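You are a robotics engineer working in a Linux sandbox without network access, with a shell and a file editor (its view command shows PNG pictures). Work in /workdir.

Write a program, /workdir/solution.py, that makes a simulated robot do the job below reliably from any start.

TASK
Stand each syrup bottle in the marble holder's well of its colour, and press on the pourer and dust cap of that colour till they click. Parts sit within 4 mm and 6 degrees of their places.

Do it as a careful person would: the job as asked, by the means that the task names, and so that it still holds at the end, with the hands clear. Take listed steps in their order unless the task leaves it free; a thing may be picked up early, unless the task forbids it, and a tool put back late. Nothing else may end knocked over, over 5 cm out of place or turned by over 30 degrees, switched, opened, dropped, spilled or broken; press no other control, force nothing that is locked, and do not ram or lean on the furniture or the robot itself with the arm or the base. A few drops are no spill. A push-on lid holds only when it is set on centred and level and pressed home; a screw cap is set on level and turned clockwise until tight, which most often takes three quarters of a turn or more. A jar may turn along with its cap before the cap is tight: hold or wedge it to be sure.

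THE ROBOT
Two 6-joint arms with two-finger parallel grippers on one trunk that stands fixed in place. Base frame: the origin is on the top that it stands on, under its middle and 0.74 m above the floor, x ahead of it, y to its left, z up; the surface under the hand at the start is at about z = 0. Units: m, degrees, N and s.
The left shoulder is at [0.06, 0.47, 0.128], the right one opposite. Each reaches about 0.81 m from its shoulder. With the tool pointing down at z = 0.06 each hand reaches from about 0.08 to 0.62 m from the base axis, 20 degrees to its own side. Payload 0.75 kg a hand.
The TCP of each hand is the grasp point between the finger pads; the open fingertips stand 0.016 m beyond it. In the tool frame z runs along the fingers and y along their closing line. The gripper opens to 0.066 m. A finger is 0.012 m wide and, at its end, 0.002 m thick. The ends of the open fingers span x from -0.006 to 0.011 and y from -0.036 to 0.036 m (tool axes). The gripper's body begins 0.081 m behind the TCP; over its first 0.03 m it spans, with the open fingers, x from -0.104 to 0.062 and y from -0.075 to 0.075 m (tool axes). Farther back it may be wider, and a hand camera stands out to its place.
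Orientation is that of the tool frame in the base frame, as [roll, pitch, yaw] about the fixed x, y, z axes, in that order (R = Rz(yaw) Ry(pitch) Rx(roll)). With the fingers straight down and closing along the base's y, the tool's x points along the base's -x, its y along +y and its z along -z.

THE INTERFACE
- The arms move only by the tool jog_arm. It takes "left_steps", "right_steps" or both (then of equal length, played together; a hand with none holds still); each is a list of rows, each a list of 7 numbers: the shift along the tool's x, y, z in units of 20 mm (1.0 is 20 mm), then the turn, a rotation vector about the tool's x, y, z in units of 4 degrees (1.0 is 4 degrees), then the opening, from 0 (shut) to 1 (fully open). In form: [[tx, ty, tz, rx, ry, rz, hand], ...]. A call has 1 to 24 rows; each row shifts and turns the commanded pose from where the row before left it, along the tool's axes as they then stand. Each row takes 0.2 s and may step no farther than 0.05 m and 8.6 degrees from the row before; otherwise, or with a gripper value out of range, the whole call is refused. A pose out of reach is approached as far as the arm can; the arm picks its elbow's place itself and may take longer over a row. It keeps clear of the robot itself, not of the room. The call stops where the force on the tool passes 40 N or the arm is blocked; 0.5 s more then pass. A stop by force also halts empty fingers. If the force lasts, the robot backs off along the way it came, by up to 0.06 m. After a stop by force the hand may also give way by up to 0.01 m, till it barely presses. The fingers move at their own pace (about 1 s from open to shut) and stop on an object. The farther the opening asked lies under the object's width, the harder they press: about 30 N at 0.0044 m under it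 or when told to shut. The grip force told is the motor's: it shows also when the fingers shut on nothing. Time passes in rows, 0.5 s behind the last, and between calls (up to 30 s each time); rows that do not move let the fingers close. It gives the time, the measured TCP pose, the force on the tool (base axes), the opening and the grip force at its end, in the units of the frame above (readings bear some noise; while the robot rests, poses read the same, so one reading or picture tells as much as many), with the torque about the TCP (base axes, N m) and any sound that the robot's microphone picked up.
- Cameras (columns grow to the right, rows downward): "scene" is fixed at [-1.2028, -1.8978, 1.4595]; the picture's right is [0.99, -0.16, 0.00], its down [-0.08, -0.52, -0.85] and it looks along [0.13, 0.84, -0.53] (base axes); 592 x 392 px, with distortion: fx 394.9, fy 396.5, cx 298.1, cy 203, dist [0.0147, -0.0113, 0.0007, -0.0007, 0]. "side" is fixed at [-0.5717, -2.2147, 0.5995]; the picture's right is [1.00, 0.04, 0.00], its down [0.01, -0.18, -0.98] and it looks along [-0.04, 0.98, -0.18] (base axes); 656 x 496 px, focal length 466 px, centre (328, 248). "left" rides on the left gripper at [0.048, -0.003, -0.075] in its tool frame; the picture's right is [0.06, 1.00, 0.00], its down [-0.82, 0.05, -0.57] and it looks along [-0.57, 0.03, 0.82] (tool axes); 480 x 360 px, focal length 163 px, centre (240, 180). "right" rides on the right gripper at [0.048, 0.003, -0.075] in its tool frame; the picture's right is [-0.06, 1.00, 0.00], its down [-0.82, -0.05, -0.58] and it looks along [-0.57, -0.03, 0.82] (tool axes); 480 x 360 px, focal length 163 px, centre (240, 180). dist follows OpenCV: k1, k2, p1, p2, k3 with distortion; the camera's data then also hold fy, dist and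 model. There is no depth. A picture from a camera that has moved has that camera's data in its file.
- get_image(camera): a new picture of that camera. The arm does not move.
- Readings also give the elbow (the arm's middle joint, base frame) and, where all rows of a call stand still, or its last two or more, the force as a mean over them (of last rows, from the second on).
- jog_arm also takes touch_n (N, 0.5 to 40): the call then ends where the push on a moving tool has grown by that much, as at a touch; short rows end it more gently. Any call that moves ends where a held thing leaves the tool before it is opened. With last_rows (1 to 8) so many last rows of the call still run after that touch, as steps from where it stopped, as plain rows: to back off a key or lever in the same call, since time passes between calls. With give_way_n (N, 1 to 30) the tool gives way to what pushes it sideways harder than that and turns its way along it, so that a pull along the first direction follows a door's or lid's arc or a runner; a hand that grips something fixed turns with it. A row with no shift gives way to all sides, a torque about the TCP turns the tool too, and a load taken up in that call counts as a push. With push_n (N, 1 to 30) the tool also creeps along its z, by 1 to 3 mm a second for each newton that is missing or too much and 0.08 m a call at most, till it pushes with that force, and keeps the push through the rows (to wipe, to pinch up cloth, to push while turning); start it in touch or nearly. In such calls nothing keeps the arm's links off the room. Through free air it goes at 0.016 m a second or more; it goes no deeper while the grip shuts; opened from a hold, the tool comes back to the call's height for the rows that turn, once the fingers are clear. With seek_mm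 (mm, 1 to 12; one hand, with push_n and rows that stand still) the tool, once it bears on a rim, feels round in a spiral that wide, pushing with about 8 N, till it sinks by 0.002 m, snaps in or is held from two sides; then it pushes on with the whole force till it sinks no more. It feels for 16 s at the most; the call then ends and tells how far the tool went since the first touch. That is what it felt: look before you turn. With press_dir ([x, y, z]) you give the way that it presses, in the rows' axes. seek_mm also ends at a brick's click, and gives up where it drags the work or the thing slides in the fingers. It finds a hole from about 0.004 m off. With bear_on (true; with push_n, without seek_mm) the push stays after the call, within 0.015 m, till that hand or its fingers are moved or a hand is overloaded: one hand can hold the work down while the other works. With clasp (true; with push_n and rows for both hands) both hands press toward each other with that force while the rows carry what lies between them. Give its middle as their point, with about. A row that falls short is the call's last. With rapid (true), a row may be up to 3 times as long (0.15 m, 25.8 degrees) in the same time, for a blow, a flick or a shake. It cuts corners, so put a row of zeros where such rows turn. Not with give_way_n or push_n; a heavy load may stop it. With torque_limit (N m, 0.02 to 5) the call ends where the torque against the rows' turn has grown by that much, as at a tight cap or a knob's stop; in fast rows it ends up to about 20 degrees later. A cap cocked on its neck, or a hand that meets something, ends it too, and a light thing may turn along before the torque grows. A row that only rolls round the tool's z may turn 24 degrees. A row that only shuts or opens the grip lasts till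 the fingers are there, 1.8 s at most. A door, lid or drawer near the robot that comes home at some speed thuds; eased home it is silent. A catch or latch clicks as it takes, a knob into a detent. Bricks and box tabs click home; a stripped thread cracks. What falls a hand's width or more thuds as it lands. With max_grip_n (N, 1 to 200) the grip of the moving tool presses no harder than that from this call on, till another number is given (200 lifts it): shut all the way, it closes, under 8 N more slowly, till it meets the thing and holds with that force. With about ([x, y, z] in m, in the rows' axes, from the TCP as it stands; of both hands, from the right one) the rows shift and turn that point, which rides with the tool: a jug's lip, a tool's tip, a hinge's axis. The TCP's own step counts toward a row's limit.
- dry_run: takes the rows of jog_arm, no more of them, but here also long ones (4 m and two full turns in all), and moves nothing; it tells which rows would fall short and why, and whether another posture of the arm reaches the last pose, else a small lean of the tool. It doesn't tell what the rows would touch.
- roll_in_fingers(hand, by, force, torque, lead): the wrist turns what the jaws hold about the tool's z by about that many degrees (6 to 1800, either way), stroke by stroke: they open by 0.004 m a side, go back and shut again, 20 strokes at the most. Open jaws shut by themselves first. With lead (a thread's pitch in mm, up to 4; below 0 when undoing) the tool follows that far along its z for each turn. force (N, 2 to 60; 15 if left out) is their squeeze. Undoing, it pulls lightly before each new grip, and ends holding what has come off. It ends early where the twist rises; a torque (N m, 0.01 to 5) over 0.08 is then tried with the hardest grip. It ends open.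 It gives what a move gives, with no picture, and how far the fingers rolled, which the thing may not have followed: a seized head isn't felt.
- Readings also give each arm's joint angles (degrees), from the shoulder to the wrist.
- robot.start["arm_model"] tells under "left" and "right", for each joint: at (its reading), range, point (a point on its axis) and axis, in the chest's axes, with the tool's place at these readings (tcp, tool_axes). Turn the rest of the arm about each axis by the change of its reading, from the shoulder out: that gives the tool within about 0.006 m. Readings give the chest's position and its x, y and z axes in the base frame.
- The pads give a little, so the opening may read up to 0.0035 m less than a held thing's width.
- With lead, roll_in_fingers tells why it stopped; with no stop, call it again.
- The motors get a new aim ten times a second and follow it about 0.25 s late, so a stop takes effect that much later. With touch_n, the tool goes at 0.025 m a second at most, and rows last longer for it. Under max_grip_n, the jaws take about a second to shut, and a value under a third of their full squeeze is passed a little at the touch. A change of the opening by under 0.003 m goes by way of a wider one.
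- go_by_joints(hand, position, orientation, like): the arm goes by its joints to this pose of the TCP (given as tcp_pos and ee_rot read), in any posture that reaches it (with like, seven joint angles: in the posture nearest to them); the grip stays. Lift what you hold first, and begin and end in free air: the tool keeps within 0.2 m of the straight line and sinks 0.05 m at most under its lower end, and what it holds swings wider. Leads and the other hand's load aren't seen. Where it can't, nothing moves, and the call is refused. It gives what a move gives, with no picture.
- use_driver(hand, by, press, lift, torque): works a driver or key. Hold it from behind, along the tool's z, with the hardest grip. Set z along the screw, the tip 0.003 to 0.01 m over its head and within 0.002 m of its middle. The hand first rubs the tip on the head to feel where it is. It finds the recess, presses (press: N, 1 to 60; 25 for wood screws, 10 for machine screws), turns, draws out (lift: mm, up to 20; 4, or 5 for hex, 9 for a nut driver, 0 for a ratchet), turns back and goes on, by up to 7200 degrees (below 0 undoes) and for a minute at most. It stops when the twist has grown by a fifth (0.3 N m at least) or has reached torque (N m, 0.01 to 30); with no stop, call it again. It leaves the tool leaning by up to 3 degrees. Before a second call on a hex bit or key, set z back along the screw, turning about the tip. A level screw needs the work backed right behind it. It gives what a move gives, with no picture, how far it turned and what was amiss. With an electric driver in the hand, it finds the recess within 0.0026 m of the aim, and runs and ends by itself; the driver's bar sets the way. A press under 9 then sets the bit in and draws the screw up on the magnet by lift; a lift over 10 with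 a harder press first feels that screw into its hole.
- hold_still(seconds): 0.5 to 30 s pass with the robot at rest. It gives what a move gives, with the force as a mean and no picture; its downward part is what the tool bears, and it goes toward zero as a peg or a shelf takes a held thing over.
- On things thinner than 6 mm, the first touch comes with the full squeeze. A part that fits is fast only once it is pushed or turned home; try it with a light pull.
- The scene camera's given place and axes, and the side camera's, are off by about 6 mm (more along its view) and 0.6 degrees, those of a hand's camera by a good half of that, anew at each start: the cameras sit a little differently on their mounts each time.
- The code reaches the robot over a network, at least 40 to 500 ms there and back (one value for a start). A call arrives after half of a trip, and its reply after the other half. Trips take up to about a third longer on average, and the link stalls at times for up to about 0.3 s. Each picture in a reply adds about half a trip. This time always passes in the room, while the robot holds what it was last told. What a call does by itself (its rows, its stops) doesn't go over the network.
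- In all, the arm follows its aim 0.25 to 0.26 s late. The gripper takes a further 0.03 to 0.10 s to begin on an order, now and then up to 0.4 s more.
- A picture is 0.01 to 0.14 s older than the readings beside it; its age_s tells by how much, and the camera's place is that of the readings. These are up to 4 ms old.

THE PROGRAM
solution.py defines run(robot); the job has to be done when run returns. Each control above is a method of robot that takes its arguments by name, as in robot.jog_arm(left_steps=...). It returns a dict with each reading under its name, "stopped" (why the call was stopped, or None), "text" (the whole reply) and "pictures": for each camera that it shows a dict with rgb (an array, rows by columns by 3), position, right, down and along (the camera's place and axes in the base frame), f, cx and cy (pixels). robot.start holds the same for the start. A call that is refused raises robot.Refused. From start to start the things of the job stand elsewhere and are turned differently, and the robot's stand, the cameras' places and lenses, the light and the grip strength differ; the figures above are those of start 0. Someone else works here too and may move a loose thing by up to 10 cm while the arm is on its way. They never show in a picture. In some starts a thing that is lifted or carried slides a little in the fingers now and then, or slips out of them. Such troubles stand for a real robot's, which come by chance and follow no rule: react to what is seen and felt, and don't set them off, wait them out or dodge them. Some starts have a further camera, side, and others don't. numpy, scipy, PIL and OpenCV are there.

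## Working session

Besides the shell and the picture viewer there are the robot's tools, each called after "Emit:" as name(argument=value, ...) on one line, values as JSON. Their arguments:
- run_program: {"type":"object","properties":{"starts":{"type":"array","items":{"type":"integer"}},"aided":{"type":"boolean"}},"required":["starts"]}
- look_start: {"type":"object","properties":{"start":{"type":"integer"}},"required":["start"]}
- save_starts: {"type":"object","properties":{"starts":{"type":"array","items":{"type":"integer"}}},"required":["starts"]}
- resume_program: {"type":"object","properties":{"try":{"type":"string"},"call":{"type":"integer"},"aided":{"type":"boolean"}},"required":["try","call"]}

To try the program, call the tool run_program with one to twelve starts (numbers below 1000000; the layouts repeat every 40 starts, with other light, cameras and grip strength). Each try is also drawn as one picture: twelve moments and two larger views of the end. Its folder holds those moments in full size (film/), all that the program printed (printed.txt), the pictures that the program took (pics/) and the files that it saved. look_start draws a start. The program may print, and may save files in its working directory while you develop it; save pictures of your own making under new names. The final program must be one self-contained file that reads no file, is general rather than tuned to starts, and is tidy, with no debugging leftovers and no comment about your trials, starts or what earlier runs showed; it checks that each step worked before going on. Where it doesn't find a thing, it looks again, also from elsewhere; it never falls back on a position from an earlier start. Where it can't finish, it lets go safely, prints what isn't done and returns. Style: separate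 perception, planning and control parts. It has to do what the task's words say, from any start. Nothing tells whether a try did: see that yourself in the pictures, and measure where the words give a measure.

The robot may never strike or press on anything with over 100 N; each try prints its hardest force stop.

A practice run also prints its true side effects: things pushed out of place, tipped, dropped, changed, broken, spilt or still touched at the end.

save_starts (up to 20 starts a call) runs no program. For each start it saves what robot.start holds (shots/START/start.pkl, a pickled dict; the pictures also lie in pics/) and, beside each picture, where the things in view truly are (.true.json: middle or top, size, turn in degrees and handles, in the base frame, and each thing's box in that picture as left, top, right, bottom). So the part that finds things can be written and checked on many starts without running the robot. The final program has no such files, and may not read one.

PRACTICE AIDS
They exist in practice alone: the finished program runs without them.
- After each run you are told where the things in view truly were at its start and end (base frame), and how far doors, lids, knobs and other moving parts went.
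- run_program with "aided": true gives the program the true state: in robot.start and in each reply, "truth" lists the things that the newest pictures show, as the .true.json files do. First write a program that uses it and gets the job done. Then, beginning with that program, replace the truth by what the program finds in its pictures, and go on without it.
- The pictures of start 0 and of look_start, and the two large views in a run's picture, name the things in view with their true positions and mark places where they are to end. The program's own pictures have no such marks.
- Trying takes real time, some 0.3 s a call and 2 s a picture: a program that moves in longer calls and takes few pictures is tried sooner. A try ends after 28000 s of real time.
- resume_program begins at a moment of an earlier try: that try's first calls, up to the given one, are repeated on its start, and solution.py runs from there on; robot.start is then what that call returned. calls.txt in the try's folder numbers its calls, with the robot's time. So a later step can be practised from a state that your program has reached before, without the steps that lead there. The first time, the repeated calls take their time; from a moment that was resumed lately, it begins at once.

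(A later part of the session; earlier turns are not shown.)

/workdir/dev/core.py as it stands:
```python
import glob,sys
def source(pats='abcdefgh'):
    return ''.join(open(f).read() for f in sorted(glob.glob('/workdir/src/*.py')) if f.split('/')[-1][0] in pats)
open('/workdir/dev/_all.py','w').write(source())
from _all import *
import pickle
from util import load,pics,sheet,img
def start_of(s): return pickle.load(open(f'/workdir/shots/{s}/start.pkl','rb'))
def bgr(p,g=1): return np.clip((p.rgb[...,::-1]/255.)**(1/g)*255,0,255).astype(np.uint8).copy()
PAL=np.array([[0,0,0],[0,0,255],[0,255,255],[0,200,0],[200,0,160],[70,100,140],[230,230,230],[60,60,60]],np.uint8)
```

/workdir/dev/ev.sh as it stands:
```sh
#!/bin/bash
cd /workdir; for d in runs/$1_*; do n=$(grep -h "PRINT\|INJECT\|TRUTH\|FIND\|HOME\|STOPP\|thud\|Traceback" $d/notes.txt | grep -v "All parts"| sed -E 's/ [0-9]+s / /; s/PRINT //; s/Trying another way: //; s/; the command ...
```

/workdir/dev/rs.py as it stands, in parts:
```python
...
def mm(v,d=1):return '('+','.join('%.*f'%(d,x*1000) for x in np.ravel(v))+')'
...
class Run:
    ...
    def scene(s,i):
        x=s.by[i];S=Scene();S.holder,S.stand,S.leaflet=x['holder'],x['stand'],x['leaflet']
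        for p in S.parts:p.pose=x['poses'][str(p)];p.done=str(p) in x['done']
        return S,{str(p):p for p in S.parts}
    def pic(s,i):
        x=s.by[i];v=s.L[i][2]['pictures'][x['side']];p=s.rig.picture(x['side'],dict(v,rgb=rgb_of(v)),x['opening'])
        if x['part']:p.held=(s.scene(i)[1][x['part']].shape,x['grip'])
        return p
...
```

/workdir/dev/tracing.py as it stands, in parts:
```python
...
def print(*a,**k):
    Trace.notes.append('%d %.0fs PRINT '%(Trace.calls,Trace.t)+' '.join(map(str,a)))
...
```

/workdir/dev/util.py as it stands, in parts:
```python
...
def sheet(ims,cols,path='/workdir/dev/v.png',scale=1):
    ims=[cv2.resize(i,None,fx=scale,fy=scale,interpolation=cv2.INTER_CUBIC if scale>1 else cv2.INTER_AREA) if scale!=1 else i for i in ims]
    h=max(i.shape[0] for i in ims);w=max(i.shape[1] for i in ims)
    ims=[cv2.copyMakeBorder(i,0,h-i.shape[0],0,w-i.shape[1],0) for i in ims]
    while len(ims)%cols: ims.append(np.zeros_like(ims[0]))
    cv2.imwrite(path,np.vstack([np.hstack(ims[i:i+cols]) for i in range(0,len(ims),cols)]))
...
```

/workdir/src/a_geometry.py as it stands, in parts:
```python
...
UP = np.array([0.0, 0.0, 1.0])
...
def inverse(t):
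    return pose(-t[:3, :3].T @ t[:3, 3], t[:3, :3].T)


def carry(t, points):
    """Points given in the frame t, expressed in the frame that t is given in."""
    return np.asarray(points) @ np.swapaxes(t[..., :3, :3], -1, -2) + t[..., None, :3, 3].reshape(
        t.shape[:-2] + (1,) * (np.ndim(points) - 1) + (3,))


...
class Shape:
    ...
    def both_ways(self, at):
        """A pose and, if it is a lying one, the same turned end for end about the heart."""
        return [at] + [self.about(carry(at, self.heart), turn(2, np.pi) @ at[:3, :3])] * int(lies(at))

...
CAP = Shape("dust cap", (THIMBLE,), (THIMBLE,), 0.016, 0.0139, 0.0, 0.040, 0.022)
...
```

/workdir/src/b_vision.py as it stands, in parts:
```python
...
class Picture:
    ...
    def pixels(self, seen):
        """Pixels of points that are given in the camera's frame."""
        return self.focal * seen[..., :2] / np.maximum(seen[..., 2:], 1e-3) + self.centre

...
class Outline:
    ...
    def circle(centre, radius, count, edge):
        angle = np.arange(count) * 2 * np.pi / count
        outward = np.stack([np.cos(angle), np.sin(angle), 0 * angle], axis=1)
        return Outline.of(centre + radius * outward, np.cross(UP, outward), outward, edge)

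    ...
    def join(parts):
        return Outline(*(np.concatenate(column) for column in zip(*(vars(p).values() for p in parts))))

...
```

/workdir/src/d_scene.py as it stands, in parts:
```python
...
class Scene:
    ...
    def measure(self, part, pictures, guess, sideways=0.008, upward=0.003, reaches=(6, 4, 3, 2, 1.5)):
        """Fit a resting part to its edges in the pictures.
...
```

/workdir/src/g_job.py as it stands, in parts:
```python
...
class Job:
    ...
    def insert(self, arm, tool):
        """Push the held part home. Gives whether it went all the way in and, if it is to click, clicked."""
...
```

Emit:
run_program(starts=[80,81,82,83,84,85,86,87,88,89,90,91], aided=true)

```text
start 80: the program ran to its end; ended at 1209 s after 570 calls; force stops 0; side effects: none; picture: runs/025_start80/film.png
truly, at the start (base frame, m): marble bottle holder middle [0.299, 0.029, 0.021], turned -91.0 degrees; blood orange syrup bottle middle [0.426, 0.234, 0.063], turned -146.0 degrees; lemon syrup bottle middle [0.413, 0.145, 0.063], turned 68.0 degrees; mint syrup bottle middle [0.426, 0.404, 0.063], turned 124.0 degrees; blackcurrant syrup bottle middle [0.248, 0.28, 0.063], turned 36.0 degrees; red pourer middle [0.183, -0.377, 0.031], turned 19.0 degrees; red dust cap middle [0.288, -0.294, 0.04], turned 90.0 degrees; yellow pourer middle [0.285, -0.465, 0.031], turned 133.0 degrees; yellow dust cap middle [0.343, -0.327, 0.04], turned 35.0 degrees; green pourer middle [0.148, 0.029, 0.031], turned -144.0 degrees; green dust cap middle [0.332, -0.243, 0.04], turned -87.0 degrees; purple pourer middle [0.202, 0.036, 0.031], turned 22.0 degrees; purple dust cap middle [0.323, -0.187, 0.04], turned 11.0 degrees; pourer stand middle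 [0.318, -0.265, 0.013], turned -90.0 degrees; syrup leaflet middle [0.592, 0.041, 0.133], turned -89.0 degrees
truly, at the end (base frame, m): marble bottle holder middle [0.299, 0.029, 0.021], turned -91.0 degrees; blood orange syrup bottle middle [0.312, 0.144, 0.077], turned 61.0 degrees; lemon syrup bottle middle [0.309, 0.068, 0.077], turned 50.0 degrees; mint syrup bottle middle [0.311, -0.009, 0.077], turned 77.0 degrees; blackcurrant syrup bottle middle [0.309, -0.083, 0.077], turned 49.0 degrees; red pourer middle [0.312, 0.144, 0.154], turned 29.0 degrees; red dust cap middle [0.312, 0.144, 0.177], turned 176.0 degrees; yellow pourer middle [0.309, 0.068, 0.154], turned 120.0 degrees; yellow dust cap middle [0.309, 0.068, 0.177], turned 94.0 degrees; green pourer middle [0.311, -0.009, 0.154], turned -132.0 degrees; green dust cap middle [0.311, -0.009, 0.177], turned -63.0 degrees; purple pourer middle [0.309, -0.083, 0.154], turned -74.0 degrees; purple dust cap middle [0.309, -0.083, 0.177], turned 10.0 degrees; pourer stand middle [0.318, -0.265, 0.013], turned -90.0 degrees
2 remarks; All parts are in their places. calls 570 t 1208 cpu 83

start 81: the program ran to its end; ended at 802 s after 463 calls; force stops 0; side effects: none; picture: runs/025_start81/film.png
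truly, at the start (base frame, m): marble bottle holder middle [0.314, 0.033, 0.021], turned -85.0 degrees; blood orange syrup bottle middle [0.335, 0.254, 0.063], turned 56.0 degrees; lemon syrup bottle middle [0.132, 0.09, 0.063], turned -8.0 degrees; mint syrup bottle middle [0.234, 0.251, 0.063], turned -94.0 degrees; blackcurrant syrup bottle middle [0.14, 0.264, 0.063], turned 136.0 degrees; red pourer middle [0.439, 0.117, 0.031], turned 42.0 degrees; red dust cap middle [0.285, -0.318, 0.04], turned 88.0 degrees; yellow pourer middle [0.078, -0.058, 0.031], turned 82.0 degrees; yellow dust cap middle [0.361, -0.185, 0.04], turned 9.0 degrees; green dust cap middle [0.287, -0.26, 0.04], turned 88.0 degrees; purple pourer middle [0.444, -0.236, 0.031], turned -5.0 degrees; purple dust cap middle [0.275, -0.348, 0.04], turned 146.0 degrees; pourer stand middle [0.316, -0.29, 0.013], turned -92.0 degrees; syrup leaflet middle [0.6, 0.118, 0.133], turned -92.0 degrees
truly, at the end (base frame, m): marble bottle holder middle [0.314, 0.033, 0.021], turned -85.0 degrees; blood orange syrup bottle middle [0.316, 0.15, 0.077], turned 45.0 degrees; lemon syrup bottle middle [0.32, 0.073, 0.077], turned 17.0 degrees; mint syrup bottle middle [0.327, -0.003, 0.077], turned -106.0 degrees; blackcurrant syrup bottle middle [0.335, -0.08, 0.077], turned 88.0 degrees; red pourer middle [0.316, 0.15, 0.154], turned 30.0 degrees; red dust cap middle [0.316, 0.15, 0.177], turned 173.0 degrees; yellow pourer middle [0.32, 0.073, 0.154], turned 60.0 degrees; yellow dust cap middle [0.32, 0.073, 0.177], turned -4.0 degrees; green pourer middle [0.327, -0.003, 0.154], turned 107.0 degrees; pourer stand middle [0.316, -0.29, 0.013], turned -92.0 degrees
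0 remarks; All parts are in their places. calls 463 t 802 cpu 73

start 82: the program ran to its end; ended at 882 s after 475 calls; force stops 0; side effects: none; picture: runs/025_start82/film.png
truly, at the start (base frame, m): marble bottle holder middle [0.199, 0.108, 0.021], turned -110.0 degrees; blood orange syrup bottle middle [0.42, 0.403, 0.063], turned 163.0 degrees; lemon syrup bottle middle [0.402, 0.131, 0.063], turned -97.0 degrees; mint syrup bottle middle [0.178, 0.396, 0.063], turned -163.0 degrees; blackcurrant syrup bottle middle [0.357, 0.262, 0.063], turned -46.0 degrees; red dust cap middle [0.277, -0.206, 0.04], turned -73.0 degrees; yellow pourer middle [0.401, -0.313, 0.031], turned -10.0 degrees; yellow dust cap middle [0.311, -0.321, 0.04], turned 93.0 degrees; purple pourer middle [0.446, -0.375, 0.031], turned -93.0 degrees; syrup leaflet middle [0.555, 0.112, 0.133], turned -91.0 degrees; pourer stand middle [0.268, -0.215, 0.013], turned -90.0 degrees
truly, at the end (base frame, m): marble bottle holder middle [0.199, 0.108, 0.021], turned -110.0 degrees; blood orange syrup bottle middle [0.249, 0.212, 0.077], turned 120.0 degrees; lemon syrup bottle middle [0.223, 0.139, 0.077], turned -107.0 degrees; mint syrup bottle middle [0.196, 0.067, 0.077], turned -49.0 degrees; blackcurrant syrup bottle middle [0.17, -0.004, 0.077], turned -81.0 degrees; red pourer middle [0.249, 0.212, 0.154], turned 32.0 degrees; red dust cap middle [0.249, 0.212, 0.177], turned -67.0 degrees; yellow pourer middle [0.223, 0.139, 0.154], turned 74.0 degrees; yellow dust cap middle [0.223, 0.139, 0.177], turned -146.0 degrees; green pourer middle [0.196, 0.067, 0.154], turned -15.0 degrees; purple pourer middle [0.17, -0.004, 0.154], turned -44.0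 degrees; purple dust cap middle [0.17, -0.004, 0.177], turned 91.0 degrees; pourer stand middle [0.268, -0.215, 0.013], turned -90.0 degrees
0 remarks; All parts are in their places. calls 475 t 882 cpu 82

start 83: the program ran to its end; ended at 999 s after 500 calls; force stops 0; side effects: none; picture: runs/025_start83/film.png
truly, at the start (base frame, m): marble bottle holder middle [0.289, 0.063, 0.021], turned -91.0 degrees; blood orange syrup bottle middle [0.273, 0.464, 0.063], turned -33.0 degrees; lemon syrup bottle middle [0.133, 0.156, 0.063], turned 116.0 degrees; mint syrup bottle middle [0.487, 0.33, 0.063], turned 144.0 degrees; blackcurrant syrup bottle middle [0.24, 0.332, 0.063], turned -9.0 degrees; red pourer middle [0.361, -0.483, 0.031], turned -69.0 degrees; red dust cap middle [0.289, -0.301, 0.04], turned 90.0 degrees; yellow pourer middle [0.133, -0.205, 0.031], turned -130.0 degrees; yellow dust cap middle [0.327, -0.264, 0.04], turned 22.0 degrees; green pourer middle [0.411, 0.026, 0.031], turned 173.0 degrees; green dust cap middle [0.294, -0.177, 0.04], turned 120.0 degrees; purple pourer middle [0.499, -0.383, 0.031], turned 107.0 degrees; purple dust cap middle [0.288, -0.359, 0.04], turned 90.0 degrees; pourer stand middle [0.319, -0.272, 0.013], turned -90.0 degrees; syrup leaflet middle [0.578, -0.086, 0.133], turned -92.0 degrees
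truly, at the end (base frame, m): marble bottle holder middle [0.289, 0.063, 0.021], turned -91.0 degrees; blood orange syrup bottle middle [0.302, 0.179, 0.077], turned -82.0 degrees; lemon syrup bottle middle [0.302, 0.102, 0.077], turned 127.0 degrees; mint syrup bottle middle [0.3, 0.026, 0.077], turned 95.0 degrees; blackcurrant syrup bottle middle [0.299, -0.051, 0.077], turned -83.0 degrees; red pourer middle [0.302, 0.179, 0.154], turned 51.0 degrees; red dust cap middle [0.302, 0.179, 0.177], turned 175.0 degrees; yellow pourer middle [0.302, 0.102, 0.154], turned -105.0 degrees; green pourer middle [0.3, 0.026, 0.154], turned 150.0 degrees; green dust cap middle [0.3, 0.026, 0.177], turned 108.0 degrees; purple pourer middle [0.299, -0.051, 0.154], turned 143.0 degrees; purple dust cap middle [0.299, -0.051, 0.177], turned 116.0 degrees; pourer stand middle [0.319, -0.272, 0.013], turned -90.0 degrees
0 remarks; All parts are in their places. calls 500 t 998 cpu 75

start 84: the program ran to its end; ended at 1163 s after 558 calls; force stops 0; side effects: none; picture: runs/025_start84/film.png
truly, at the start (base frame, m): marble bottle holder middle [0.147, 0.257, 0.021], turned 176.0 degrees; blood orange syrup bottle middle [0.363, 0.491, 0.063], turned 100.0 degrees; lemon syrup bottle middle [0.285, 0.451, 0.063], turned 130.0 degrees; mint syrup bottle middle [0.371, 0.335, 0.063], turned 12.0 degrees; blackcurrant syrup bottle middle [0.371, 0.198, 0.063], turned -1.0 degrees; red pourer middle [0.29, 0.072, 0.031], turned -31.0 degrees; red dust cap middle [0.206, -0.24, 0.04], turned -51.0 degrees; yellow pourer middle [0.226, 0.1, 0.031], turned -44.0 degrees; yellow dust cap middle [0.262, -0.073, 0.04], turned -121.0 degrees; green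 pourer middle [0.36, 0.009, 0.031], turned -164.0 degrees; green dust cap middle [0.239, -0.176, 0.04], turned 4.0 degrees; purple pourer middle [0.212, 0.046, 0.031], turned 169.0 degrees; pourer stand middle [0.25, -0.181, 0.013], turned -118.0 degrees; syrup leaflet middle [0.583, 0.054, 0.133], turned -83.0 degrees
truly, at the end (base frame, m): marble bottle holder middle [0.147, 0.257, 0.021], turned 176.0 degrees; blood orange syrup bottle middle [0.26, 0.24, 0.077], turned 40.0 degrees; lemon syrup bottle middle [0.184, 0.242, 0.077], turned 69.0 degrees; mint syrup bottle middle [0.109, 0.25, 0.077], turned -35.0 degrees; blackcurrant syrup bottle middle [0.033, 0.255, 0.077], turned -61.0 degrees; red pourer middle [0.26, 0.24, 0.154], turned -18.0 degrees; red dust cap middle [0.26, 0.24, 0.177], turned 32.0 degrees; yellow pourer middle [0.184, 0.242, 0.154], turned -18.0 degrees; yellow dust cap middle [0.184, 0.242, 0.177], turned -110.0 degrees; green pourer middle [0.109, 0.25, 0.154], turned 159.0 degrees; green dust cap middle [0.109, 0.25, 0.177], turned 99.0 degrees; purple pourer middle [0.033, 0.255, 0.154], turned 135.0 degrees; purple dust cap middle [0.033, 0.255, 0.177], turned -27.0 degrees; pourer stand middle [0.25, -0.181, 0.013], turned -118.0 degrees
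0 remarks; All parts are in their places. calls 558 t 1163 cpu 97

start 85: the program ran to its end; ended at 1048 s after 484 calls; force stops 0; side effects: none; picture: runs/025_start85/film.png
truly, at the start (base frame, m): marble bottle holder middle [0.265, 0.036, 0.021], turned -78.0 degrees; blood orange syrup bottle middle [0.345, 0.298, 0.063], turned -136.0 degrees; lemon syrup bottle middle [0.571, 0.365, 0.063], turned -36.0 degrees; mint syrup bottle middle [0.276, 0.468, 0.063], turned 179.0 degrees; blackcurrant syrup bottle middle [0.186, 0.341, 0.063], turned 168.0 degrees; red pourer middle [0.385, 0.053, 0.031], turned -60.0 degrees; red dust cap middle [0.284, -0.278, 0.04], turned -166.0 degrees; yellow pourer middle [0.443, -0.233, 0.031], turned -149.0 degrees; yellow dust cap middle [0.321, -0.244, 0.04], turned -36.0 degrees; green pourer middle [0.386, -0.068, 0.031], turned -132.0 degrees; green dust cap middle [0.359, -0.334, 0.04], turned 86.0 degrees; purple pourer middle [0.214, -0.239, 0.031], turned 61.0 degrees; purple dust cap middle [0.304, -0.336, 0.04], turned -107.0 degrees; pourer stand middle [0.318, -0.265, 0.013], turned -90.0 degrees; syrup leaflet middle [0.575, 0.026, 0.133], turned -98.0 degrees
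truly, at the end (base frame, m): marble bottle holder middle [0.265, 0.036, 0.021], turned -78.0 degrees; blood orange syrup bottle middle [0.251, 0.149, 0.077], turned -172.0 degrees; lemon syrup bottle middle [0.268, 0.075, 0.077], turned -85.0 degrees; mint syrup bottle middle [0.285, 0.001, 0.077], turned 120.0 degrees; blackcurrant syrup bottle middle [0.298, -0.073, 0.077], turned 85.0 degrees; red pourer middle [0.251, 0.149, 0.154], turned -95.0 degrees; red dust cap middle [0.251, 0.149, 0.177], turned 142.0 degrees; yellow pourer middle [0.268, 0.075, 0.154], turned -126.0 degrees; yellow dust cap middle [0.268, 0.075, 0.177], turned -128.0 degrees; green pourer middle [0.285, 0.001, 0.154], turned 143.0 degrees; green dust cap middle [0.285, 0.001, 0.177], turned 127.0 degrees; purple pourer middle [0.298, -0.073, 0.154], turned 73.0 degrees; purple dust cap middle [0.298, -0.073, 0.177], turned -71.0 degrees; pourer stand middle [0.318, -0.265, 0.013], turned -90.0 degrees
2 remarks; All parts are in their places. calls 484 t 1048 cpu 68

start 86: the program ran to its end; ended at 1030 s after 524 calls; force stops 0; side effects: none; picture: runs/025_start86/film.png
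truly, at the start (base frame, m): marble bottle holder middle [0.198, 0.1, 0.021], turned -90.0 degrees; blood orange syrup bottle middle [0.304, 0.206, 0.063], turned 64.0 degrees; lemon syrup bottle middle [0.192, 0.534, 0.063], turned -1.0 degrees; mint syrup bottle middle [0.222, 0.324, 0.063], turned 125.0 degrees; blackcurrant syrup bottle middle [0.254, 0.455, 0.063], turned -82.0 degrees; red pourer middle [0.326, -0.282, 0.031], turned -12.0 degrees; yellow pourer middle [0.318, 0.083, 0.031], turned 24.0 degrees; green pourer middle [0.048, 0.065, 0.031], turned 100.0 degrees; purple pourer middle [0.064, -0.051, 0.031], turned -173.0 degrees; syrup leaflet middle [0.493, 0.084, 0.133], turned -84.0 degrees; pourer stand middle [0.162, -0.255, 0.013], turned -90.0 degrees
truly, at the end (base frame, m): marble bottle holder middle [0.198, 0.1, 0.021], turned -90.0 degrees; blood orange syrup bottle middle [0.207, 0.214, 0.077], turned 52.0 degrees; lemon syrup bottle middle [0.209, 0.139, 0.077], turned 46.0 degrees; mint syrup bottle middle [0.208, 0.06, 0.077], turned 101.0 degrees; blackcurrant syrup bottle middle [0.208, -0.013, 0.077], turned -106.0 degrees; red pourer middle [0.207, 0.214, 0.154], turned 7.0 degrees; red dust cap middle [0.207, 0.214, 0.177], turned -133.0 degrees; yellow pourer middle [0.209, 0.139, 0.154], turned -3.0 degrees; yellow dust cap middle [0.209, 0.139, 0.177], turned 140.0 degrees; green pourer middle [0.208, 0.06, 0.154], turned 28.0 degrees; green dust cap middle [0.208, 0.06, 0.177], turned 128.0 degrees; purple pourer middle [0.208, -0.013, 0.154], turned -161.0 degrees; pourer stand middle [0.162, -0.255, 0.013], turned -90.0 degrees
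3 remarks; All parts are in their places. calls 524 t 1030 cpu 81

start 87: the program ran to its end; ended at 949 s after 463 calls; force stops 0; side effects: none; picture: runs/025_start87/film.png
truly, at the start (base frame, m): marble bottle holder middle [0.267, 0.052, 0.021], turned -79.0 degrees; blood orange syrup bottle middle [0.424, 0.218, 0.063], turned 33.0 degrees; lemon syrup bottle middle [0.222, 0.34, 0.063], turned -9.0 degrees; mint syrup bottle middle [0.297, 0.416, 0.063], turned -145.0 degrees; blackcurrant syrup bottle middle [0.409, 0.386, 0.063], turned 22.0 degrees; red pourer middle [0.424, 0.014, 0.031], turned 112.0 degrees; red dust cap middle [0.319, -0.318, 0.04], turned -160.0 degrees; yellow pourer middle [0.411, -0.097, 0.031], turned -102.0 degrees; yellow dust cap middle [0.32, -0.367, 0.04], turned 148.0 degrees; green pourer middle [0.153, -0.061, 0.031], turned -139.0 degrees; green dust cap middle [0.374, -0.211, 0.04], turned -128.0 degrees; purple pourer middle [0.448, -0.294, 0.013], turned -90.0 degrees; purple dust cap middle [0.275, -0.312, 0.04], turned 108.0 degrees; pourer stand middle [0.326, -0.278, 0.013], turned -88.0 degrees; syrup leaflet middle [0.6, 0.042, 0.133], turned -94.0 degrees
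truly, at the end (base frame, m): marble bottle holder middle [0.267, 0.052, 0.021], turned -79.0 degrees; blood orange syrup bottle middle [0.257, 0.165, 0.077], turned 10.0 degrees; lemon syrup bottle middle [0.27, 0.09, 0.077], turned -21.0 degrees; mint syrup bottle middle [0.284, 0.015, 0.077], turned 155.0 degrees; blackcurrant syrup bottle middle [0.299, -0.056, 0.077], turned -36.0 degrees; red pourer middle [0.257, 0.165, 0.154], turned 100.0 degrees; red dust cap middle [0.257, 0.165, 0.177], turned -102.0 degrees; yellow pourer middle [0.27, 0.09, 0.154], turned -90.0 degrees; yellow dust cap middle [0.27, 0.09, 0.177], turned 159.0 degrees; green pourer middle [0.284, 0.015, 0.154], turned -128.0 degrees; green dust cap middle [0.284, 0.015, 0.177], turned -81.0 degrees; purple pourer middle [0.299, -0.056, 0.154], turned -19.0 degrees; purple dust cap middle [0.299, -0.056, 0.177], turned 155.0 degrees; pourer stand middle [0.326, -0.278, 0.013], turned -88.0 degrees
0 remarks; All parts are in their places. calls 463 t 949 cpu 87

start 88: the program ran to its end; ended at 1095 s after 500 calls; force stops 0; side effects: none; picture: runs/025_start88/film.png
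truly, at the start (base frame, m): marble bottle holder middle [0.267, 0.119, 0.021], turned 7.0 degrees; blood orange syrup bottle middle [0.158, 0.256, 0.063], turned -108.0 degrees; lemon syrup bottle middle [0.19, 0.409, 0.063], turned -68.0 degrees; mint syrup bottle middle [0.374, 0.314, 0.063], turned 168.0 degrees; blackcurrant syrup bottle middle [0.467, 0.335, 0.063], turned -18.0 degrees; red pourer middle [0.448, -0.099, 0.031], turned 46.0 degrees; red dust cap middle [0.294, -0.255, 0.04], turned -25.0 degrees; yellow dust cap middle [0.287, -0.1, 0.04], turned 50.0 degrees; green dust cap middle [0.327, -0.242, 0.04], turned -16.0 degrees; purple pourer middle [0.358, 0.0, 0.031], turned -141.0 degrees; purple dust cap middle [0.36, -0.263, 0.04], turned -113.0 degrees; syrup leaflet middle [0.613, 0.041, 0.133], turned -94.0 degrees; pourer stand middle [0.313, -0.203, 0.013], turned -89.0 degrees
truly, at the end (base frame, m): marble bottle holder middle [0.267, 0.119, 0.021], turned 7.0 degrees; blood orange syrup bottle middle [0.153, 0.116, 0.077], turned -118.0 degrees; lemon syrup bottle middle [0.228, 0.124, 0.077], turned 14.0 degrees; mint syrup bottle middle [0.305, 0.136, 0.077], turned 143.0 degrees; blackcurrant syrup bottle middle [0.378, 0.145, 0.077], turned -52.0 degrees; red pourer middle [0.153, 0.116, 0.154], turned 82.0 degrees; red dust cap middle [0.153, 0.116, 0.177], turned 37.0 degrees; yellow pourer middle [0.228, 0.124, 0.154], turned -145.0 degrees; yellow dust cap middle [0.228, 0.124, 0.177], turned 52.0 degrees; green pourer middle [0.305, 0.136, 0.154], turned 37.0 degrees; green dust cap middle [0.305, 0.136, 0.177], turned 115.0 degrees; purple pourer middle [0.378, 0.145, 0.154], turned -116.0 degrees; purple dust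 cap middle [0.378, 0.145, 0.177], turned -48.0 degrees; pourer stand middle [0.313, -0.203, 0.013], turned -89.0 degrees
1 remarks; All parts are in their places. calls 500 t 1094 cpu 77

start 89: the program ran to its end; ended at 938 s after 439 calls; force stops 0; side effects: none; picture: runs/025_start89/film.png
truly, at the start (base frame, m): marble bottle holder middle [0.159, -0.073, 0.021], turned -86.0 degrees; blood orange syrup bottle middle [0.353, -0.168, 0.063], turned 72.0 degrees; lemon syrup bottle middle [0.194, 0.299, 0.063], turned -25.0 degrees; mint syrup bottle middle [0.299, 0.036, 0.063], turned -81.0 degrees; blackcurrant syrup bottle middle [0.296, 0.182, 0.063], turned 89.0 degrees; red dust cap middle [0.345, -0.452, 0.04], turned 161.0 degrees; yellow pourer middle [0.345, -0.554, 0.031], turned -55.0 degrees; yellow dust cap middle [0.31, -0.259, 0.04], turned 53.0 degrees; green pourer middle [0.347, 0.119, 0.031], turned -65.0 degrees; green dust cap middle [0.299, -0.306, 0.04], turned 125.0 degrees; purple pourer middle [0.215, -0.366, 0.031], turned 89.0 degrees; purple dust cap middle [0.33, -0.35, 0.04], turned -178.0 degrees; pourer stand middle [0.344, -0.363, 0.013], turned -91.0 degrees; syrup leaflet middle [0.587, -0.139, 0.133], turned -86.0 degrees
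truly, at the end (base frame, m): marble bottle holder middle [0.159, -0.073, 0.021], turned -86.0 degrees; blood orange syrup bottle middle [0.162, 0.041, 0.077], turned 97.0 degrees; lemon syrup bottle middle [0.167, -0.035, 0.077], turned -48.0 degrees; mint syrup bottle middle [0.171, -0.111, 0.077], turned -69.0 degrees; blackcurrant syrup bottle middle [0.177, -0.187, 0.077], turned 65.0 degrees; yellow pourer middle [0.167, -0.035, 0.154], turned 41.0 degrees; yellow dust cap middle [0.167, -0.035, 0.177], turned 91.0 degrees; green pourer middle [0.171, -0.111, 0.154], turned -85.0 degrees; green dust cap middle [0.171, -0.111, 0.177], turned 160.0 degrees; purple pourer middle [0.177, -0.187, 0.154], turned 125.0 degrees; purple dust cap middle [0.177, -0.187, 0.177], turned -131.0 degrees; pourer stand middle [0.344, -0.363, 0.013], turned -91.0 degrees
0 remarks; All parts are in their places. calls 439 t 938 cpu 69

start 90: the program ran to its end; ended at 1150 s after 586 calls; force stops 0; side effects: none; picture: runs/025_start90/film.png
truly, at the start (base frame, m): marble bottle holder middle [0.298, 0.15, 0.021], turned -90.0 degrees; blood orange syrup bottle middle [0.407, 0.211, 0.063], turned 141.0 degrees; lemon syrup bottle middle [0.142, 0.14, 0.063], turned -81.0 degrees; mint syrup bottle middle [0.429, 0.48, 0.063], turned 167.0 degrees; blackcurrant syrup bottle middle [0.161, 0.574, 0.063], turned -164.0 degrees; red pourer middle [0.425, 0.079, 0.031], turned -103.0 degrees; red dust cap middle [0.339, -0.272, 0.04], turned 85.0 degrees; yellow pourer middle [0.413, -0.02, 0.031], turned 45.0 degrees; yellow dust cap middle [0.288, -0.084, 0.04], turned -176.0 degrees; green dust cap middle [0.263, -0.143, 0.04], turned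 98.0 degrees; purple dust cap middle [0.305, -0.205, 0.04], turned -65.0 degrees; pourer stand middle [0.297, -0.167, 0.013], turned -82.0 degrees; syrup leaflet middle [0.609, 0.111, 0.133], turned -83.0 degrees
truly, at the end (base frame, m): marble bottle holder middle [0.298, 0.15, 0.021], turned -90.0 degrees; blood orange syrup bottle middle [0.31, 0.265, 0.077], turned 142.0 degrees; lemon syrup bottle middle [0.308, 0.189, 0.077], turned -58.0 degrees; mint syrup bottle middle [0.31, 0.113, 0.077], turned 108.0 degrees; blackcurrant syrup bottle middle [0.309, 0.037, 0.077], turned -115.0 degrees; red pourer middle [0.31, 0.265, 0.154], turned -92.0 degrees; red dust cap middle [0.334, -0.192, 0.034], turned -150.0 degrees; yellow pourer middle [0.308, 0.189, 0.154], turned 44.0 degrees; yellow dust cap middle [0.308, 0.189, 0.177], turned -175.0 degrees; green pourer middle [0.31, 0.113, 0.154], turned -8.0 degrees; green dust cap middle [0.31, 0.113, 0.177], turned 108.0 degrees; purple pourer middle [0.309, 0.037, 0.154], turned -146.0 degrees; purple dust cap middle [0.309, 0.037, 0.177], turned -52.0 degrees; pourer stand middle [0.297, -0.167, 0.013], turned -82.0 degrees
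10 remarks; Not done: red dust cap. calls 586 t 1150 cpu 138

start 91: the program ran to its end; ended at 990 s after 485 calls; force stops 0; side effects: none; picture: runs/025_start91/film.png
truly, at the start (base frame, m): marble bottle holder middle [0.266, 0.085, 0.021], turned -178.0 degrees; blood orange syrup bottle middle [0.362, 0.331, 0.063], turned 71.0 degrees; lemon syrup bottle middle [0.391, 0.239, 0.063], turned 33.0 degrees; mint syrup bottle middle [0.468, 0.431, 0.063], turned -146.0 degrees; blackcurrant syrup bottle middle [0.132, 0.215, 0.063], turned 8.0 degrees; red pourer middle [0.384, -0.272, 0.031], turned 108.0 degrees; red dust cap middle [0.189, -0.283, 0.04], turned 70.0 degrees; yellow pourer middle [0.421, -0.206, 0.031], turned -33.0 degrees; yellow dust cap middle [0.195, -0.224, 0.04], turned -99.0 degrees; green pourer middle [0.354, -0.193, 0.031], turned 0.0 degrees; green dust cap middle [0.234, -0.216, 0.04], turned 170.0 degrees; purple pourer middle [0.379, -0.092, 0.031], turned 76.0 degrees; purple dust cap middle [0.187, -0.33, 0.04], turned -18.0 degrees; pourer stand middle [0.227, -0.266, 0.013], turned -110.0 degrees; syrup leaflet middle [0.599, 0.101, 0.133], turned -99.0 degrees
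truly, at the end (base frame, m): marble bottle holder middle [0.266, 0.085, 0.021], turned -178.0 degrees; blood orange syrup bottle middle [0.38, 0.076, 0.077], turned 37.0 degrees; lemon syrup bottle middle [0.305, 0.075, 0.077], turned 11.0 degrees; mint syrup bottle middle [0.228, 0.073, 0.077], turned 146.0 degrees; blackcurrant syrup bottle middle [0.151, 0.07, 0.077], turned 61.0 degrees; red pourer middle [0.38, 0.076, 0.154], turned 107.0 degrees; red dust cap middle [0.38, 0.076, 0.177], turned 1.0 degrees; yellow pourer middle [0.305, 0.075, 0.154], turned 65.0 degrees; yellow dust cap middle [0.305, 0.075, 0.177], turned -133.0 degrees; green pourer middle [0.228, 0.073, 0.154], turned 83.0 degrees; green dust cap middle [0.228, 0.073, 0.177], turned -130.0 degrees; purple pourer middle [0.151, 0.07, 0.154], turned 113.0 degrees; purple dust cap middle [0.151, 0.07, 0.177], turned -71.0 degrees; pourer stand middle [0.227, -0.266, 0.013], turned -110.0 degrees
2 remarks; All parts are in their places. calls 485 t 990 cpu 68
```

```bash
cd /workdir; dev/ev.sh 025 150
```

```text
# runs/025_start80
79 STOPPED stopped in row 1 (left hand): the held thing left the tool
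79 the left arm stopped in row 1 (left hand): the held thing left the tool.
88 FIND 3 rb:e(-0,-1,1)
139 STOPPED stopped in row 2 (left hand): the held thing left the tool
139 the left arm stopped in row 2 (left hand): the held thing left the tool.
148 FIND 3 rb:e(0,-2,1)
# runs/025_start84
550 HOME? green dust cap 3 False
# runs/025_start85
329 the purple dust cap is not as it was last seen.
338 FIND 3 pd:e(-1,0,-1)
367 HOME? purple dust cap 1 False
431 The yellow dust cap did not go in.
# runs/025_start86
81 STOPPED stopped in row 1 (left hand): the held thing left the tool
81 the left arm stopped in row 1 (left hand): the held thing left the tool.
90 FIND 3 rb:e(-23,-1,-22)L
107 TRUTH moved blood orange syrup bottle [0.222, 0.213, 0.088] [0.209, 0.215, 0.077] 0
192 the red bottle is not as it was last seen.
201 HOME? red bottle 3 True
201 FIND 3 rb:e(0,-1,-1)
470 The green dust cap did not go in.
# runs/025_start88
167 the fingers do not get down to the yellow bottle.
# runs/025_start90
403 TRUTH moved red dust cap [0.339, -0.272, 0.04] [0.334, -0.192, 0.034] 90
404 the red dust cap is not as it was last seen.
413 FIND 3 rd:e(-1,0,-1)L
419 the red dust cap is not as it was last seen.
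425 the red dust cap is not as it was last seen.
432 the red dust cap is not as it was last seen.
438 the red dust cap is not as it was last seen.
445 the red dust cap is not as it was last seen.
451 the red dust cap is not as it was last seen.
458 the red dust cap is not as it was last seen.
464 the red dust cap is not as it was last seen.
471 the red dust cap is not as it was last seen.
511 FIND 14
548 FIND 14
585 FIND 14
586 Not done: red dust cap.
# runs/025_start91
78 the purple bottle has left the fingers.
79 STOPPED stopped in row 1 (left hand): the held thing left the tool
79 While drawing back, the left arm stopped in row 1 (left hand): the held thing left the tool.
89 FIND 3 pb:e(1,2,-3)
```

```bash
cd /workdir && awk '$1>=398 && $1<=445' runs/025_start90/notes.txt | cut -c1-170; cat dev/ovl.py dev/rs.py
```

```text
398 722s  released TRUE(0,0,0) tilt 0
398 722s == take red dust cap right at (340,-271,52) slope 0 cost 8 
402 732s  recognise red dust cap e(-2,1,0) lean 0
403 735s TRUTH moved red dust cap [0.339, -0.272, 0.04] [0.334, -0.192, 0.034] 90
403 735s  settled in 1 (0.2,0.4,-0.7)
404 735s  recognise red dust cap None
404 735s PRINT Trying another way: the red dust cap is not as it was last seen.
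413 758s FIND 3 rd:e(-1,0,-1)L
413 758s == take red dust cap left at (327,-184,42) slope 40 cost 10 L
419 780s  recognise red dust cap e(0,-4,-3) lean 90
419 780s PRINT Trying another way: the red dust cap is not as it was last seen.
420 782s == take red dust cap right at (339,-207,39) slope 48 cost 13 L
425 804s  recognise red dust cap e(-1,0,-1) lean 90
425 804s PRINT Trying another way: the red dust cap is not as it was last seen.
426 806s == take red dust cap left at (327,-183,42) slope 40 cost 10 L
432 824s  recognise red dust cap e(0,-4,-3) lean 90
432 824s PRINT Trying another way: the red dust cap is not as it was last seen.
433 826s == take red dust cap right at (339,-207,38) slope 48 cost 13 L
438 846s  recognise red dust cap e(-1,1,-2) lean 90
438 846s PRINT Trying another way: the red dust cap is not as it was last seen.
439 848s == take red dust cap left at (327,-183,41) slope 40 cost 10 L
445 866s  recognise red dust cap e(0,-4,-3) lean 90
445 866s PRINT Trying another way: the red dust cap is not as it was last seen.
from core import *
def overlay(view,part,at,size=150,zoom=2.4,label=''):
    p,cam,hid=view;rel=inverse(cam)@at;o=outline_of(part)(inverse(rel)[:3,3]);seen=carry(rel,o.points);px=p.pixels(seen)
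    c=p.pixels(carry(rel,UP*part.shape.height*.55));h=size/2
    M=np.array([[zoom,0,-(c[0]-h*.75)*zoom],[0,zoom,-(c[1]-h)*zoom]]);a=cv2.warpAffine(bgr(p,1.5),M,(int(size*zoom*.75),int(size*zoom)),flags=cv2.INTER_CUBIC)
    vis=p.sample(cv2.dilate(hid,np.ones((5,5))),px,1)==0
    pl=np.cross(seen,o.tangent@rel[:3,:3].T);pl*=np.sign((pl*(o.outward@rel[:3,:3].T)).sum(1))[:,None];n=unit(pl[:,:2])
    m,ok=find_edges(p,px,n,o,1.5)
    for q,v,k,e in zip(px@M[:,:2].T+M[:,2],vis,ok,m):
        if v:cv2.circle(a,tuple((q*16).astype(int)),14,(0,255,255) if k and abs(e)<.7 else (255,0,255),-1,cv2.LINE_AA,4)
    cv2.putText(a,label,(3,14),0,.45,(255,255,255));g=vis&ok
    return a,o.where(g),(m*seen[:,2]/p.focal*1000)[g]
from lg import *
NAME=dict(red='blood orange',yellow='lemon',green='mint',purple='blackcurrant')
def tname(p):return NAME[p.colour]+' syrup bottle' if p.shape is BOTTLE else str(p)
def mm(v,d=1):return '('+','.join('%.*f'%(d,x*1000) for x in np.ravel(v))+')'
def dg(v,d=1):return '('+','.join('%.*f'%(d,x/DEG) for x in np.ravel(v))+')'
class Run:
    def __init__(s,name):
        s.name=name;s.L=getlog(name);s.S=pickle.load(open(f'/workdir/runs/{name}/snaps.pkl','rb'));s.rig=Rig(Replay(s.L).start);s.rig.errors=s.S[-1]['errors'];s.off=s.S[-1]['off']
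        s.by={x['i']:x for x in s.S};s.T=[];T={}
        for n,k,r in s.L:
            T=dict(T);T.update({t['name']:t for t in r.get('truth',[])});s.T.append(T)
    def scene(s,i):
        x=s.by[i];S=Scene();S.holder,S.stand,S.leaflet=x['holder'],x['stand'],x['leaflet']
        for p in S.parts:p.pose=x['poses'][str(p)];p.done=str(p) in x['done']
        return S,{str(p):p for p in S.parts}
    def pic(s,i):
        x=s.by[i];v=s.L[i][2]['pictures'][x['side']];p=s.rig.picture(x['side'],dict(v,rgb=rgb_of(v)),x['opening'])
        if x['part']:p.held=(s.scene(i)[1][x['part']].shape,x['grip'])
        return p
    def true(s,i,part):
        t=s.T[i].get(tname(part));return (None,None) if t is None else (np.array(t['centre'])+s.off,t['tilt'])
    def fresh(s,i,part): return any(t['name']==tname(part) for t in s.L[i][2].get('truth',[]))
    def episodes(s):
        out=[]
        for x in s.S:
            if x['by']=='take':out.append([x])
            elif x['by']=='watch':out[-1].append(x)
        return out
def runs(pat): return [Run(d.split('/')[-2]) for d in sorted(glob.glob(f'/workdir/runs/{pat}/snaps.pkl'))]
```

```bash
cd /workdir && awk '$1>=70 && $1<=125 || $1>=185 && $1<=205' runs/025_start86/notes.txt | cut -c1-170; echo; awk '$1>=155 && $1<=185' runs/025_start88/notes.txt | cut -c1-170
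```

```text
70 171s  recognise red bottle e(0,0,-0) lean 0
70 171s  measure red bottle 2 q0.82/175 d(-0.1,0.0,0.2) e(-0,0,-0)
73 177s  lowered in 3 (0.2,1.1,-0.1) 
75 178s  gripped hold(2.7,0.0,8.8) ax(-10.0,0.0) -> hold(3.2,-0.2,8.6) ax(-9.9,0.2) w 23.7 e(0,-1,-0)
77 180s  held hold(3.3,-0.2,8.4) ax(-9.5,0.2) q0.76/94 w 23.7 e(0,0,0) lean 1 T0
79 184s carried final (211,212,138) slope 9 q (-62,-14,123,5,61,1)
80 184s  held False None w 21.5  lean 1 T16
80 184s  holder 1 q0.99/170 d(-0.1,0.4,0.3) (0.0,0.2,-0.0)
81 186s STOPPED stopped in row 1 (left hand): the held thing left the tool; the commanded pose is now the measured one
81 186s PRINT Trying another way: the left arm stopped in row 1 (left hand): the held thing left the tool; the commanded pose is now the measured one.
90 206s FIND 3 rb:e(-23,-1,-22)L
90 206s == take green bottle left at (223,321,124) slope 10 cost 0 
94 218s  recognise green bottle e(1,-0,-1) lean 0
96 224s  settled in 2 (0.2,0.4,-0.7)
97 224s  recognise green bottle e(0,0,-1) lean 0
97 224s  measure green bottle 2 q0.86/175 d(0.0,-0.0,-0.0) e(0,-0,-1)
101 232s  lowered in 4 (0.5,1.7,-1.2) 
103 233s  gripped hold(1.8,0.0,7.8) ax(-9.6,0.0) -> hold(2.0,-0.2,7.5) ax(-9.8,0.2) w 24.1 e(-0,0,-1)
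105 235s  held hold(2.1,-0.2,7.3) ax(-9.4,0.2) q0.78/98 w 24.1 e(-1,0,-0) lean 1 T1
107 242s TRUTH moved blood orange syrup bottle [0.222, 0.213, 0.088] [0.209, 0.215, 0.077] 0
107 242s carried final (210,60,137) slope 9 q (-72,11,94,4,65,3)
108 242s  held hold(2.2,-0.3,7.0) ax(-9.3,0.4) q0.77/97 w 24.1 e(-0,0,0) lean 1 T1
108 242s  holder 1 q0.93/123 d(0.1,-0.4,0.2) (-0.1,-0.1,-0.1)
111 251s  settled in 3 (-0.6,0.1,-0.3)
112 251s  held hold(2.3,-0.3,6.9) ax(-9.5,0.3) q0.81/98 w 24.1 e(-0,1,0) lean 0 T0
112 251s  holder 2 q0.93/230 d(0.2,-0.4,-0.1) (-0.1,-0.1,-0.1)
112 251s  over TRUE(-0,-1,40) tilt 0
117 259s  lowered in 5 (0.6,0.3,0.7) TRUE(1,-1,0) tilt 0
118 261s  bear 4 (0.8,0.1,0.7) TRUE(1,-1,0) tilt 0
122 266s  released TRUE(1,-0,0) tilt 0
122 266s == take purple bottle left at (256,453,125) slope 10 cost 1 
125 272s  recognise purple bottle e(-1,0,2) lean 0
185 379s  bear 4 (1.0,0.7,0.4) TRUE(2,0,0) tilt 0
189 384s  released TRUE(1,1,0) tilt 0
189 384s == take red bottle left at (150,212,75) slope 0 cost 8 L
192 389s  recognise red bottle None
192 389s PRINT Trying another way: the red bottle is not as it was last seen.
201 412s HOME? red bottle 3 True
201 412s FIND 3 rb:e(0,-1,-1)
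201 412s == take red bottle left at (209,212,138) slope 10 cost 1 
205 422s  recognise red bottle e(-0,0,-0) lean 0

157 349s  recognise yellow bottle e(1,-0,0) lean 0
160 359s  settled in 3 (0.1,-0.7,-0.7)
161 359s  recognise yellow bottle e(0,-1,1) lean 0
161 359s  measure yellow bottle 2 q0.78/179 d(0.2,0.3,-0.2) e(1,-0,1)
167 370s  lowered in 6 (0.5,1.2,4.5) 
167 370s PRINT Trying another way: the fingers do not get down to the yellow bottle.
168 373s == take yellow bottle left at (191,406,126) slope 10 cost 2 
173 387s  recognise yellow bottle e(1,-0,1) lean 0
177 400s  settled in 4 (0.3,-0.1,-0.8)
178 400s  recognise yellow bottle e(1,0,2) lean 0
178 400s  measure yellow bottle 2 q0.87/180 d(-0.0,0.0,-0.0) e(1,0,2)
183 410s  lowered in 5 (0.3,-0.6,0.3) 
185 411s  gripped hold(3.1,0.0,8.6) ax(-10.3,-0.1) -> hold(2.5,0.9,8.7) ax(-10.1,0.4) w 23.8 e(1,-0,2)
```

```bash
cd /workdir/dev && cat core.py lg.py | head -60; cat > /tmp/a.py <<'EOF'
import sys; sys.path.insert(0,'/workdir/dev')
from rs import *
R=Run('025_start90')
for x in R.S:
    if 400<=x['i']<=480:
        p=x['poses']['red dust cap']
        print(x['i'],x['side'],x['by'],None if p is None else (mm(carry(p,CAP.heart)),np.round(p[:3,2],2)))
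print(R.T[420]['red dust cap'])
EOF
OMP_NUM_THREADS=1 python /tmp/a.py
```

```text
import glob,sys
def source(pats='abcdefgh'):
    return ''.join(open(f).read() for f in sorted(glob.glob('/workdir/src/*.py')) if f.split('/')[-1][0] in pats)
open('/workdir/dev/_all.py','w').write(source())
from _all import *
import pickle
from util import load,pics,sheet,img
def start_of(s): return pickle.load(open(f'/workdir/shots/{s}/start.pkl','rb'))
def bgr(p,g=1): return np.clip((p.rgb[...,::-1]/255.)**(1/g)*255,0,255).astype(np.uint8).copy()
PAL=np.array([[0,0,0],[0,0,255],[0,255,255],[0,200,0],[200,0,160],[70,100,140],[230,230,230],[60,60,60]],np.uint8)
from core import *
def getlog(run):
    L=pickle.load(open(glob.glob(f'/workdir/runs/{run}/log.pkl')[0],'rb'))
    return L
def rgb_of(v): return cv2.imdecode(np.frombuffer(v['rgb'],np.uint8),1) if isinstance(v['rgb'],bytes) else v['rgb']
def show(L,idx,crop=(20,300,100,380),scale=1.3,cols=4,g=1.3):
    out=[]
    for i in idx:
        v=list(L[i][2]['pictures'].values())[0];a=np.clip((rgb_of(v)[...,::-1]/255.)**(1/g)*255,0,255).astype(np.uint8)[crop[0]:crop[1],crop[2]:crop[3]].copy()
        cv2.putText(a,str(i),(3,14),0,.5,(255,255,255));out.append(a)
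    sheet(out,cols,scale=scale)
class Replay:
    class Refused(Exception):pass
    class End(BaseException):pass
    def __init__(s,L,stop=10**9):
        s.L=L;s.i=0;s.stop=stop;s.start=s.get(0)
    def get(s,i):
        d=dict(s.L[i][2])
        if d.get('pictures'):d['pictures']={k:dict(v,rgb=rgb_of(v)) for k,v in d['pictures'].items()}
        return d
    def __getattr__(s,name):
        def call(**kw):
            s.i+=1
            if s.i>=min(len(s.L),s.stop) or s.L[s.i][0]!=name:raise s.End(s.i,name)
            if 'refused' in s.L[s.i][2]:raise s.Refused(s.L[s.i][2]['refused'])
            return s.get(s.i)
        return call
402 right approach ('(337.1,-272.8,40.3)', array([ 0., -0.,  1.]))
404 right approach ('(336.7,-272.2,40.4)', array([0., 0., 1.]))
408 right visit None
410 right visit None
413 right visit None
419 left approach ('(332.5,-192.7,33.0)', array([-0.51,  0.86,  0.  ]))
425 right approach ('(333.7,-196.8,31.5)', array([ 0.5 , -0.87,  0.  ]))
432 left approach ('(331.9,-192.4,32.7)', array([-0.5 ,  0.86,  0.  ]))
438 right approach ('(333.8,-197.0,30.8)', array([ 0.51, -0.86,  0.  ]))
445 left approach ('(332.0,-192.1,32.0)', array([-0.51,  0.86,  0.  ]))
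451 right approach ('(333.8,-197.0,30.7)', array([ 0.51, -0.86,  0.  ]))
458 left approach ('(331.9,-192.3,32.4)', array([-0.5 ,  0.87, -0.  ]))
464 right approach ('(333.7,-196.7,31.0)', array([ 0.51, -0.86,  0.  ]))
471 left approach ('(331.7,-192.0,31.5)', array([-0.5 ,  0.86,  0.  ]))
476 left visit ('(334.0,-196.9,29.9)', array([ 0.5 , -0.87,  0.  ]))
478 left visit ('(334.0,-196.9,29.9)', array([ 0.5 , -0.87,  0.  ]))
{'name': 'red dust cap', 'centre': [0.334, -0.192, 0.034], 'size': [0.016, 0.016, 0.027], 'yaw': -150.0, 'tilt': 90, 'foot_top_z': [0.023, 0.045]}
```

```bash
cd /workdir/dev && cat util.py | head -30; cat > /tmp/a.py <<'EOF'
import sys; sys.path.insert(0,'/workdir/dev')
from rs import *
from ovl import overlay
R=Run('025_start90')
out=[]
for i in (408,410,413,419,425,432,438):
    S,P=R.scene(i);p=R.pic(i);part=P['red dust cap']
    at=R.by[419]['poses']['red dust cap']
    c=p.pixels(carry(inverse(p.camera),carry(at,CAP.heart)))
    z=6;h=25
    M=np.array([[z,0,-(c[0]-h)*z],[0,z,-(c[1]-h)*z]]);a=cv2.warpAffine(bgr(p,1.3),M,(2*h*z,2*h*z),flags=cv2.INTER_CUBIC)
    for zz,col in((0,(255,255,0)),(0.027,(0,255,0))):
        q=p.pixels(carry(inverse(p.camera),carry(at,UP*zz)))@M[:,:2].T+M[:,2];cv2.circle(a,tuple(q.astype(int)),2,col,-1)
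    txt=[]
    for w in CAP.both_ways(at):
        f=S.measure(part,[p],w);txt.append('%d/%d'%(f.matched,f.expected))
    cv2.putText(a,'%d '%i+' '.join(txt),(3,14),0,.5,(255,255,255));out.append(a)
sheet(out,4)
EOF
OMP_NUM_THREADS=1 python /tmp/a.py
```

```text
import pickle,numpy as np,cv2,glob
def load(run):
    return pickle.load(open(glob.glob(f'/workdir/runs/{run}*/log.pkl')[0],'rb'))
def pics(L): return [d for d in L if d.get('pictures') and d['tag']!='start']
def img(d): return cv2.cvtColor(list(d['pictures'].values())[0]['rgb'],cv2.COLOR_RGB2BGR)
def sheet(ims,cols,path='/workdir/dev/v.png',scale=1):
    ims=[cv2.resize(i,None,fx=scale,fy=scale,interpolation=cv2.INTER_CUBIC if scale>1 else cv2.INTER_AREA) if scale!=1 else i for i in ims]
    h=max(i.shape[0] for i in ims);w=max(i.shape[1] for i in ims)
    ims=[cv2.copyMakeBorder(i,0,h-i.shape[0],0,w-i.shape[1],0) for i in ims]
    while len(ims)%cols: ims.append(np.zeros_like(ims[0]))
    cv2.imwrite(path,np.vstack([np.hstack(ims[i:i+cols]) for i in range(0,len(ims),cols)]))
from scipy.spatial.transform import Rotation as Rot
np.set_printoptions(precision=2,suppress=True,linewidth=160)
def camof(d):
    c=list(d['pictures'].values())[0]
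    U,_,V=np.linalg.svd(np.array([c['right'],c['down'],c['along']]).T)
    return np.array(c['position']),U@V,c['f']
def proj(cam,X):
    p,R,f=cam; Y=(np.asarray(X)-p)@R
    return np.stack([Y[...,0]/Y[...,2]*f+239.5,Y[...,1]/Y[...,2]*f+179.5],-1)
```

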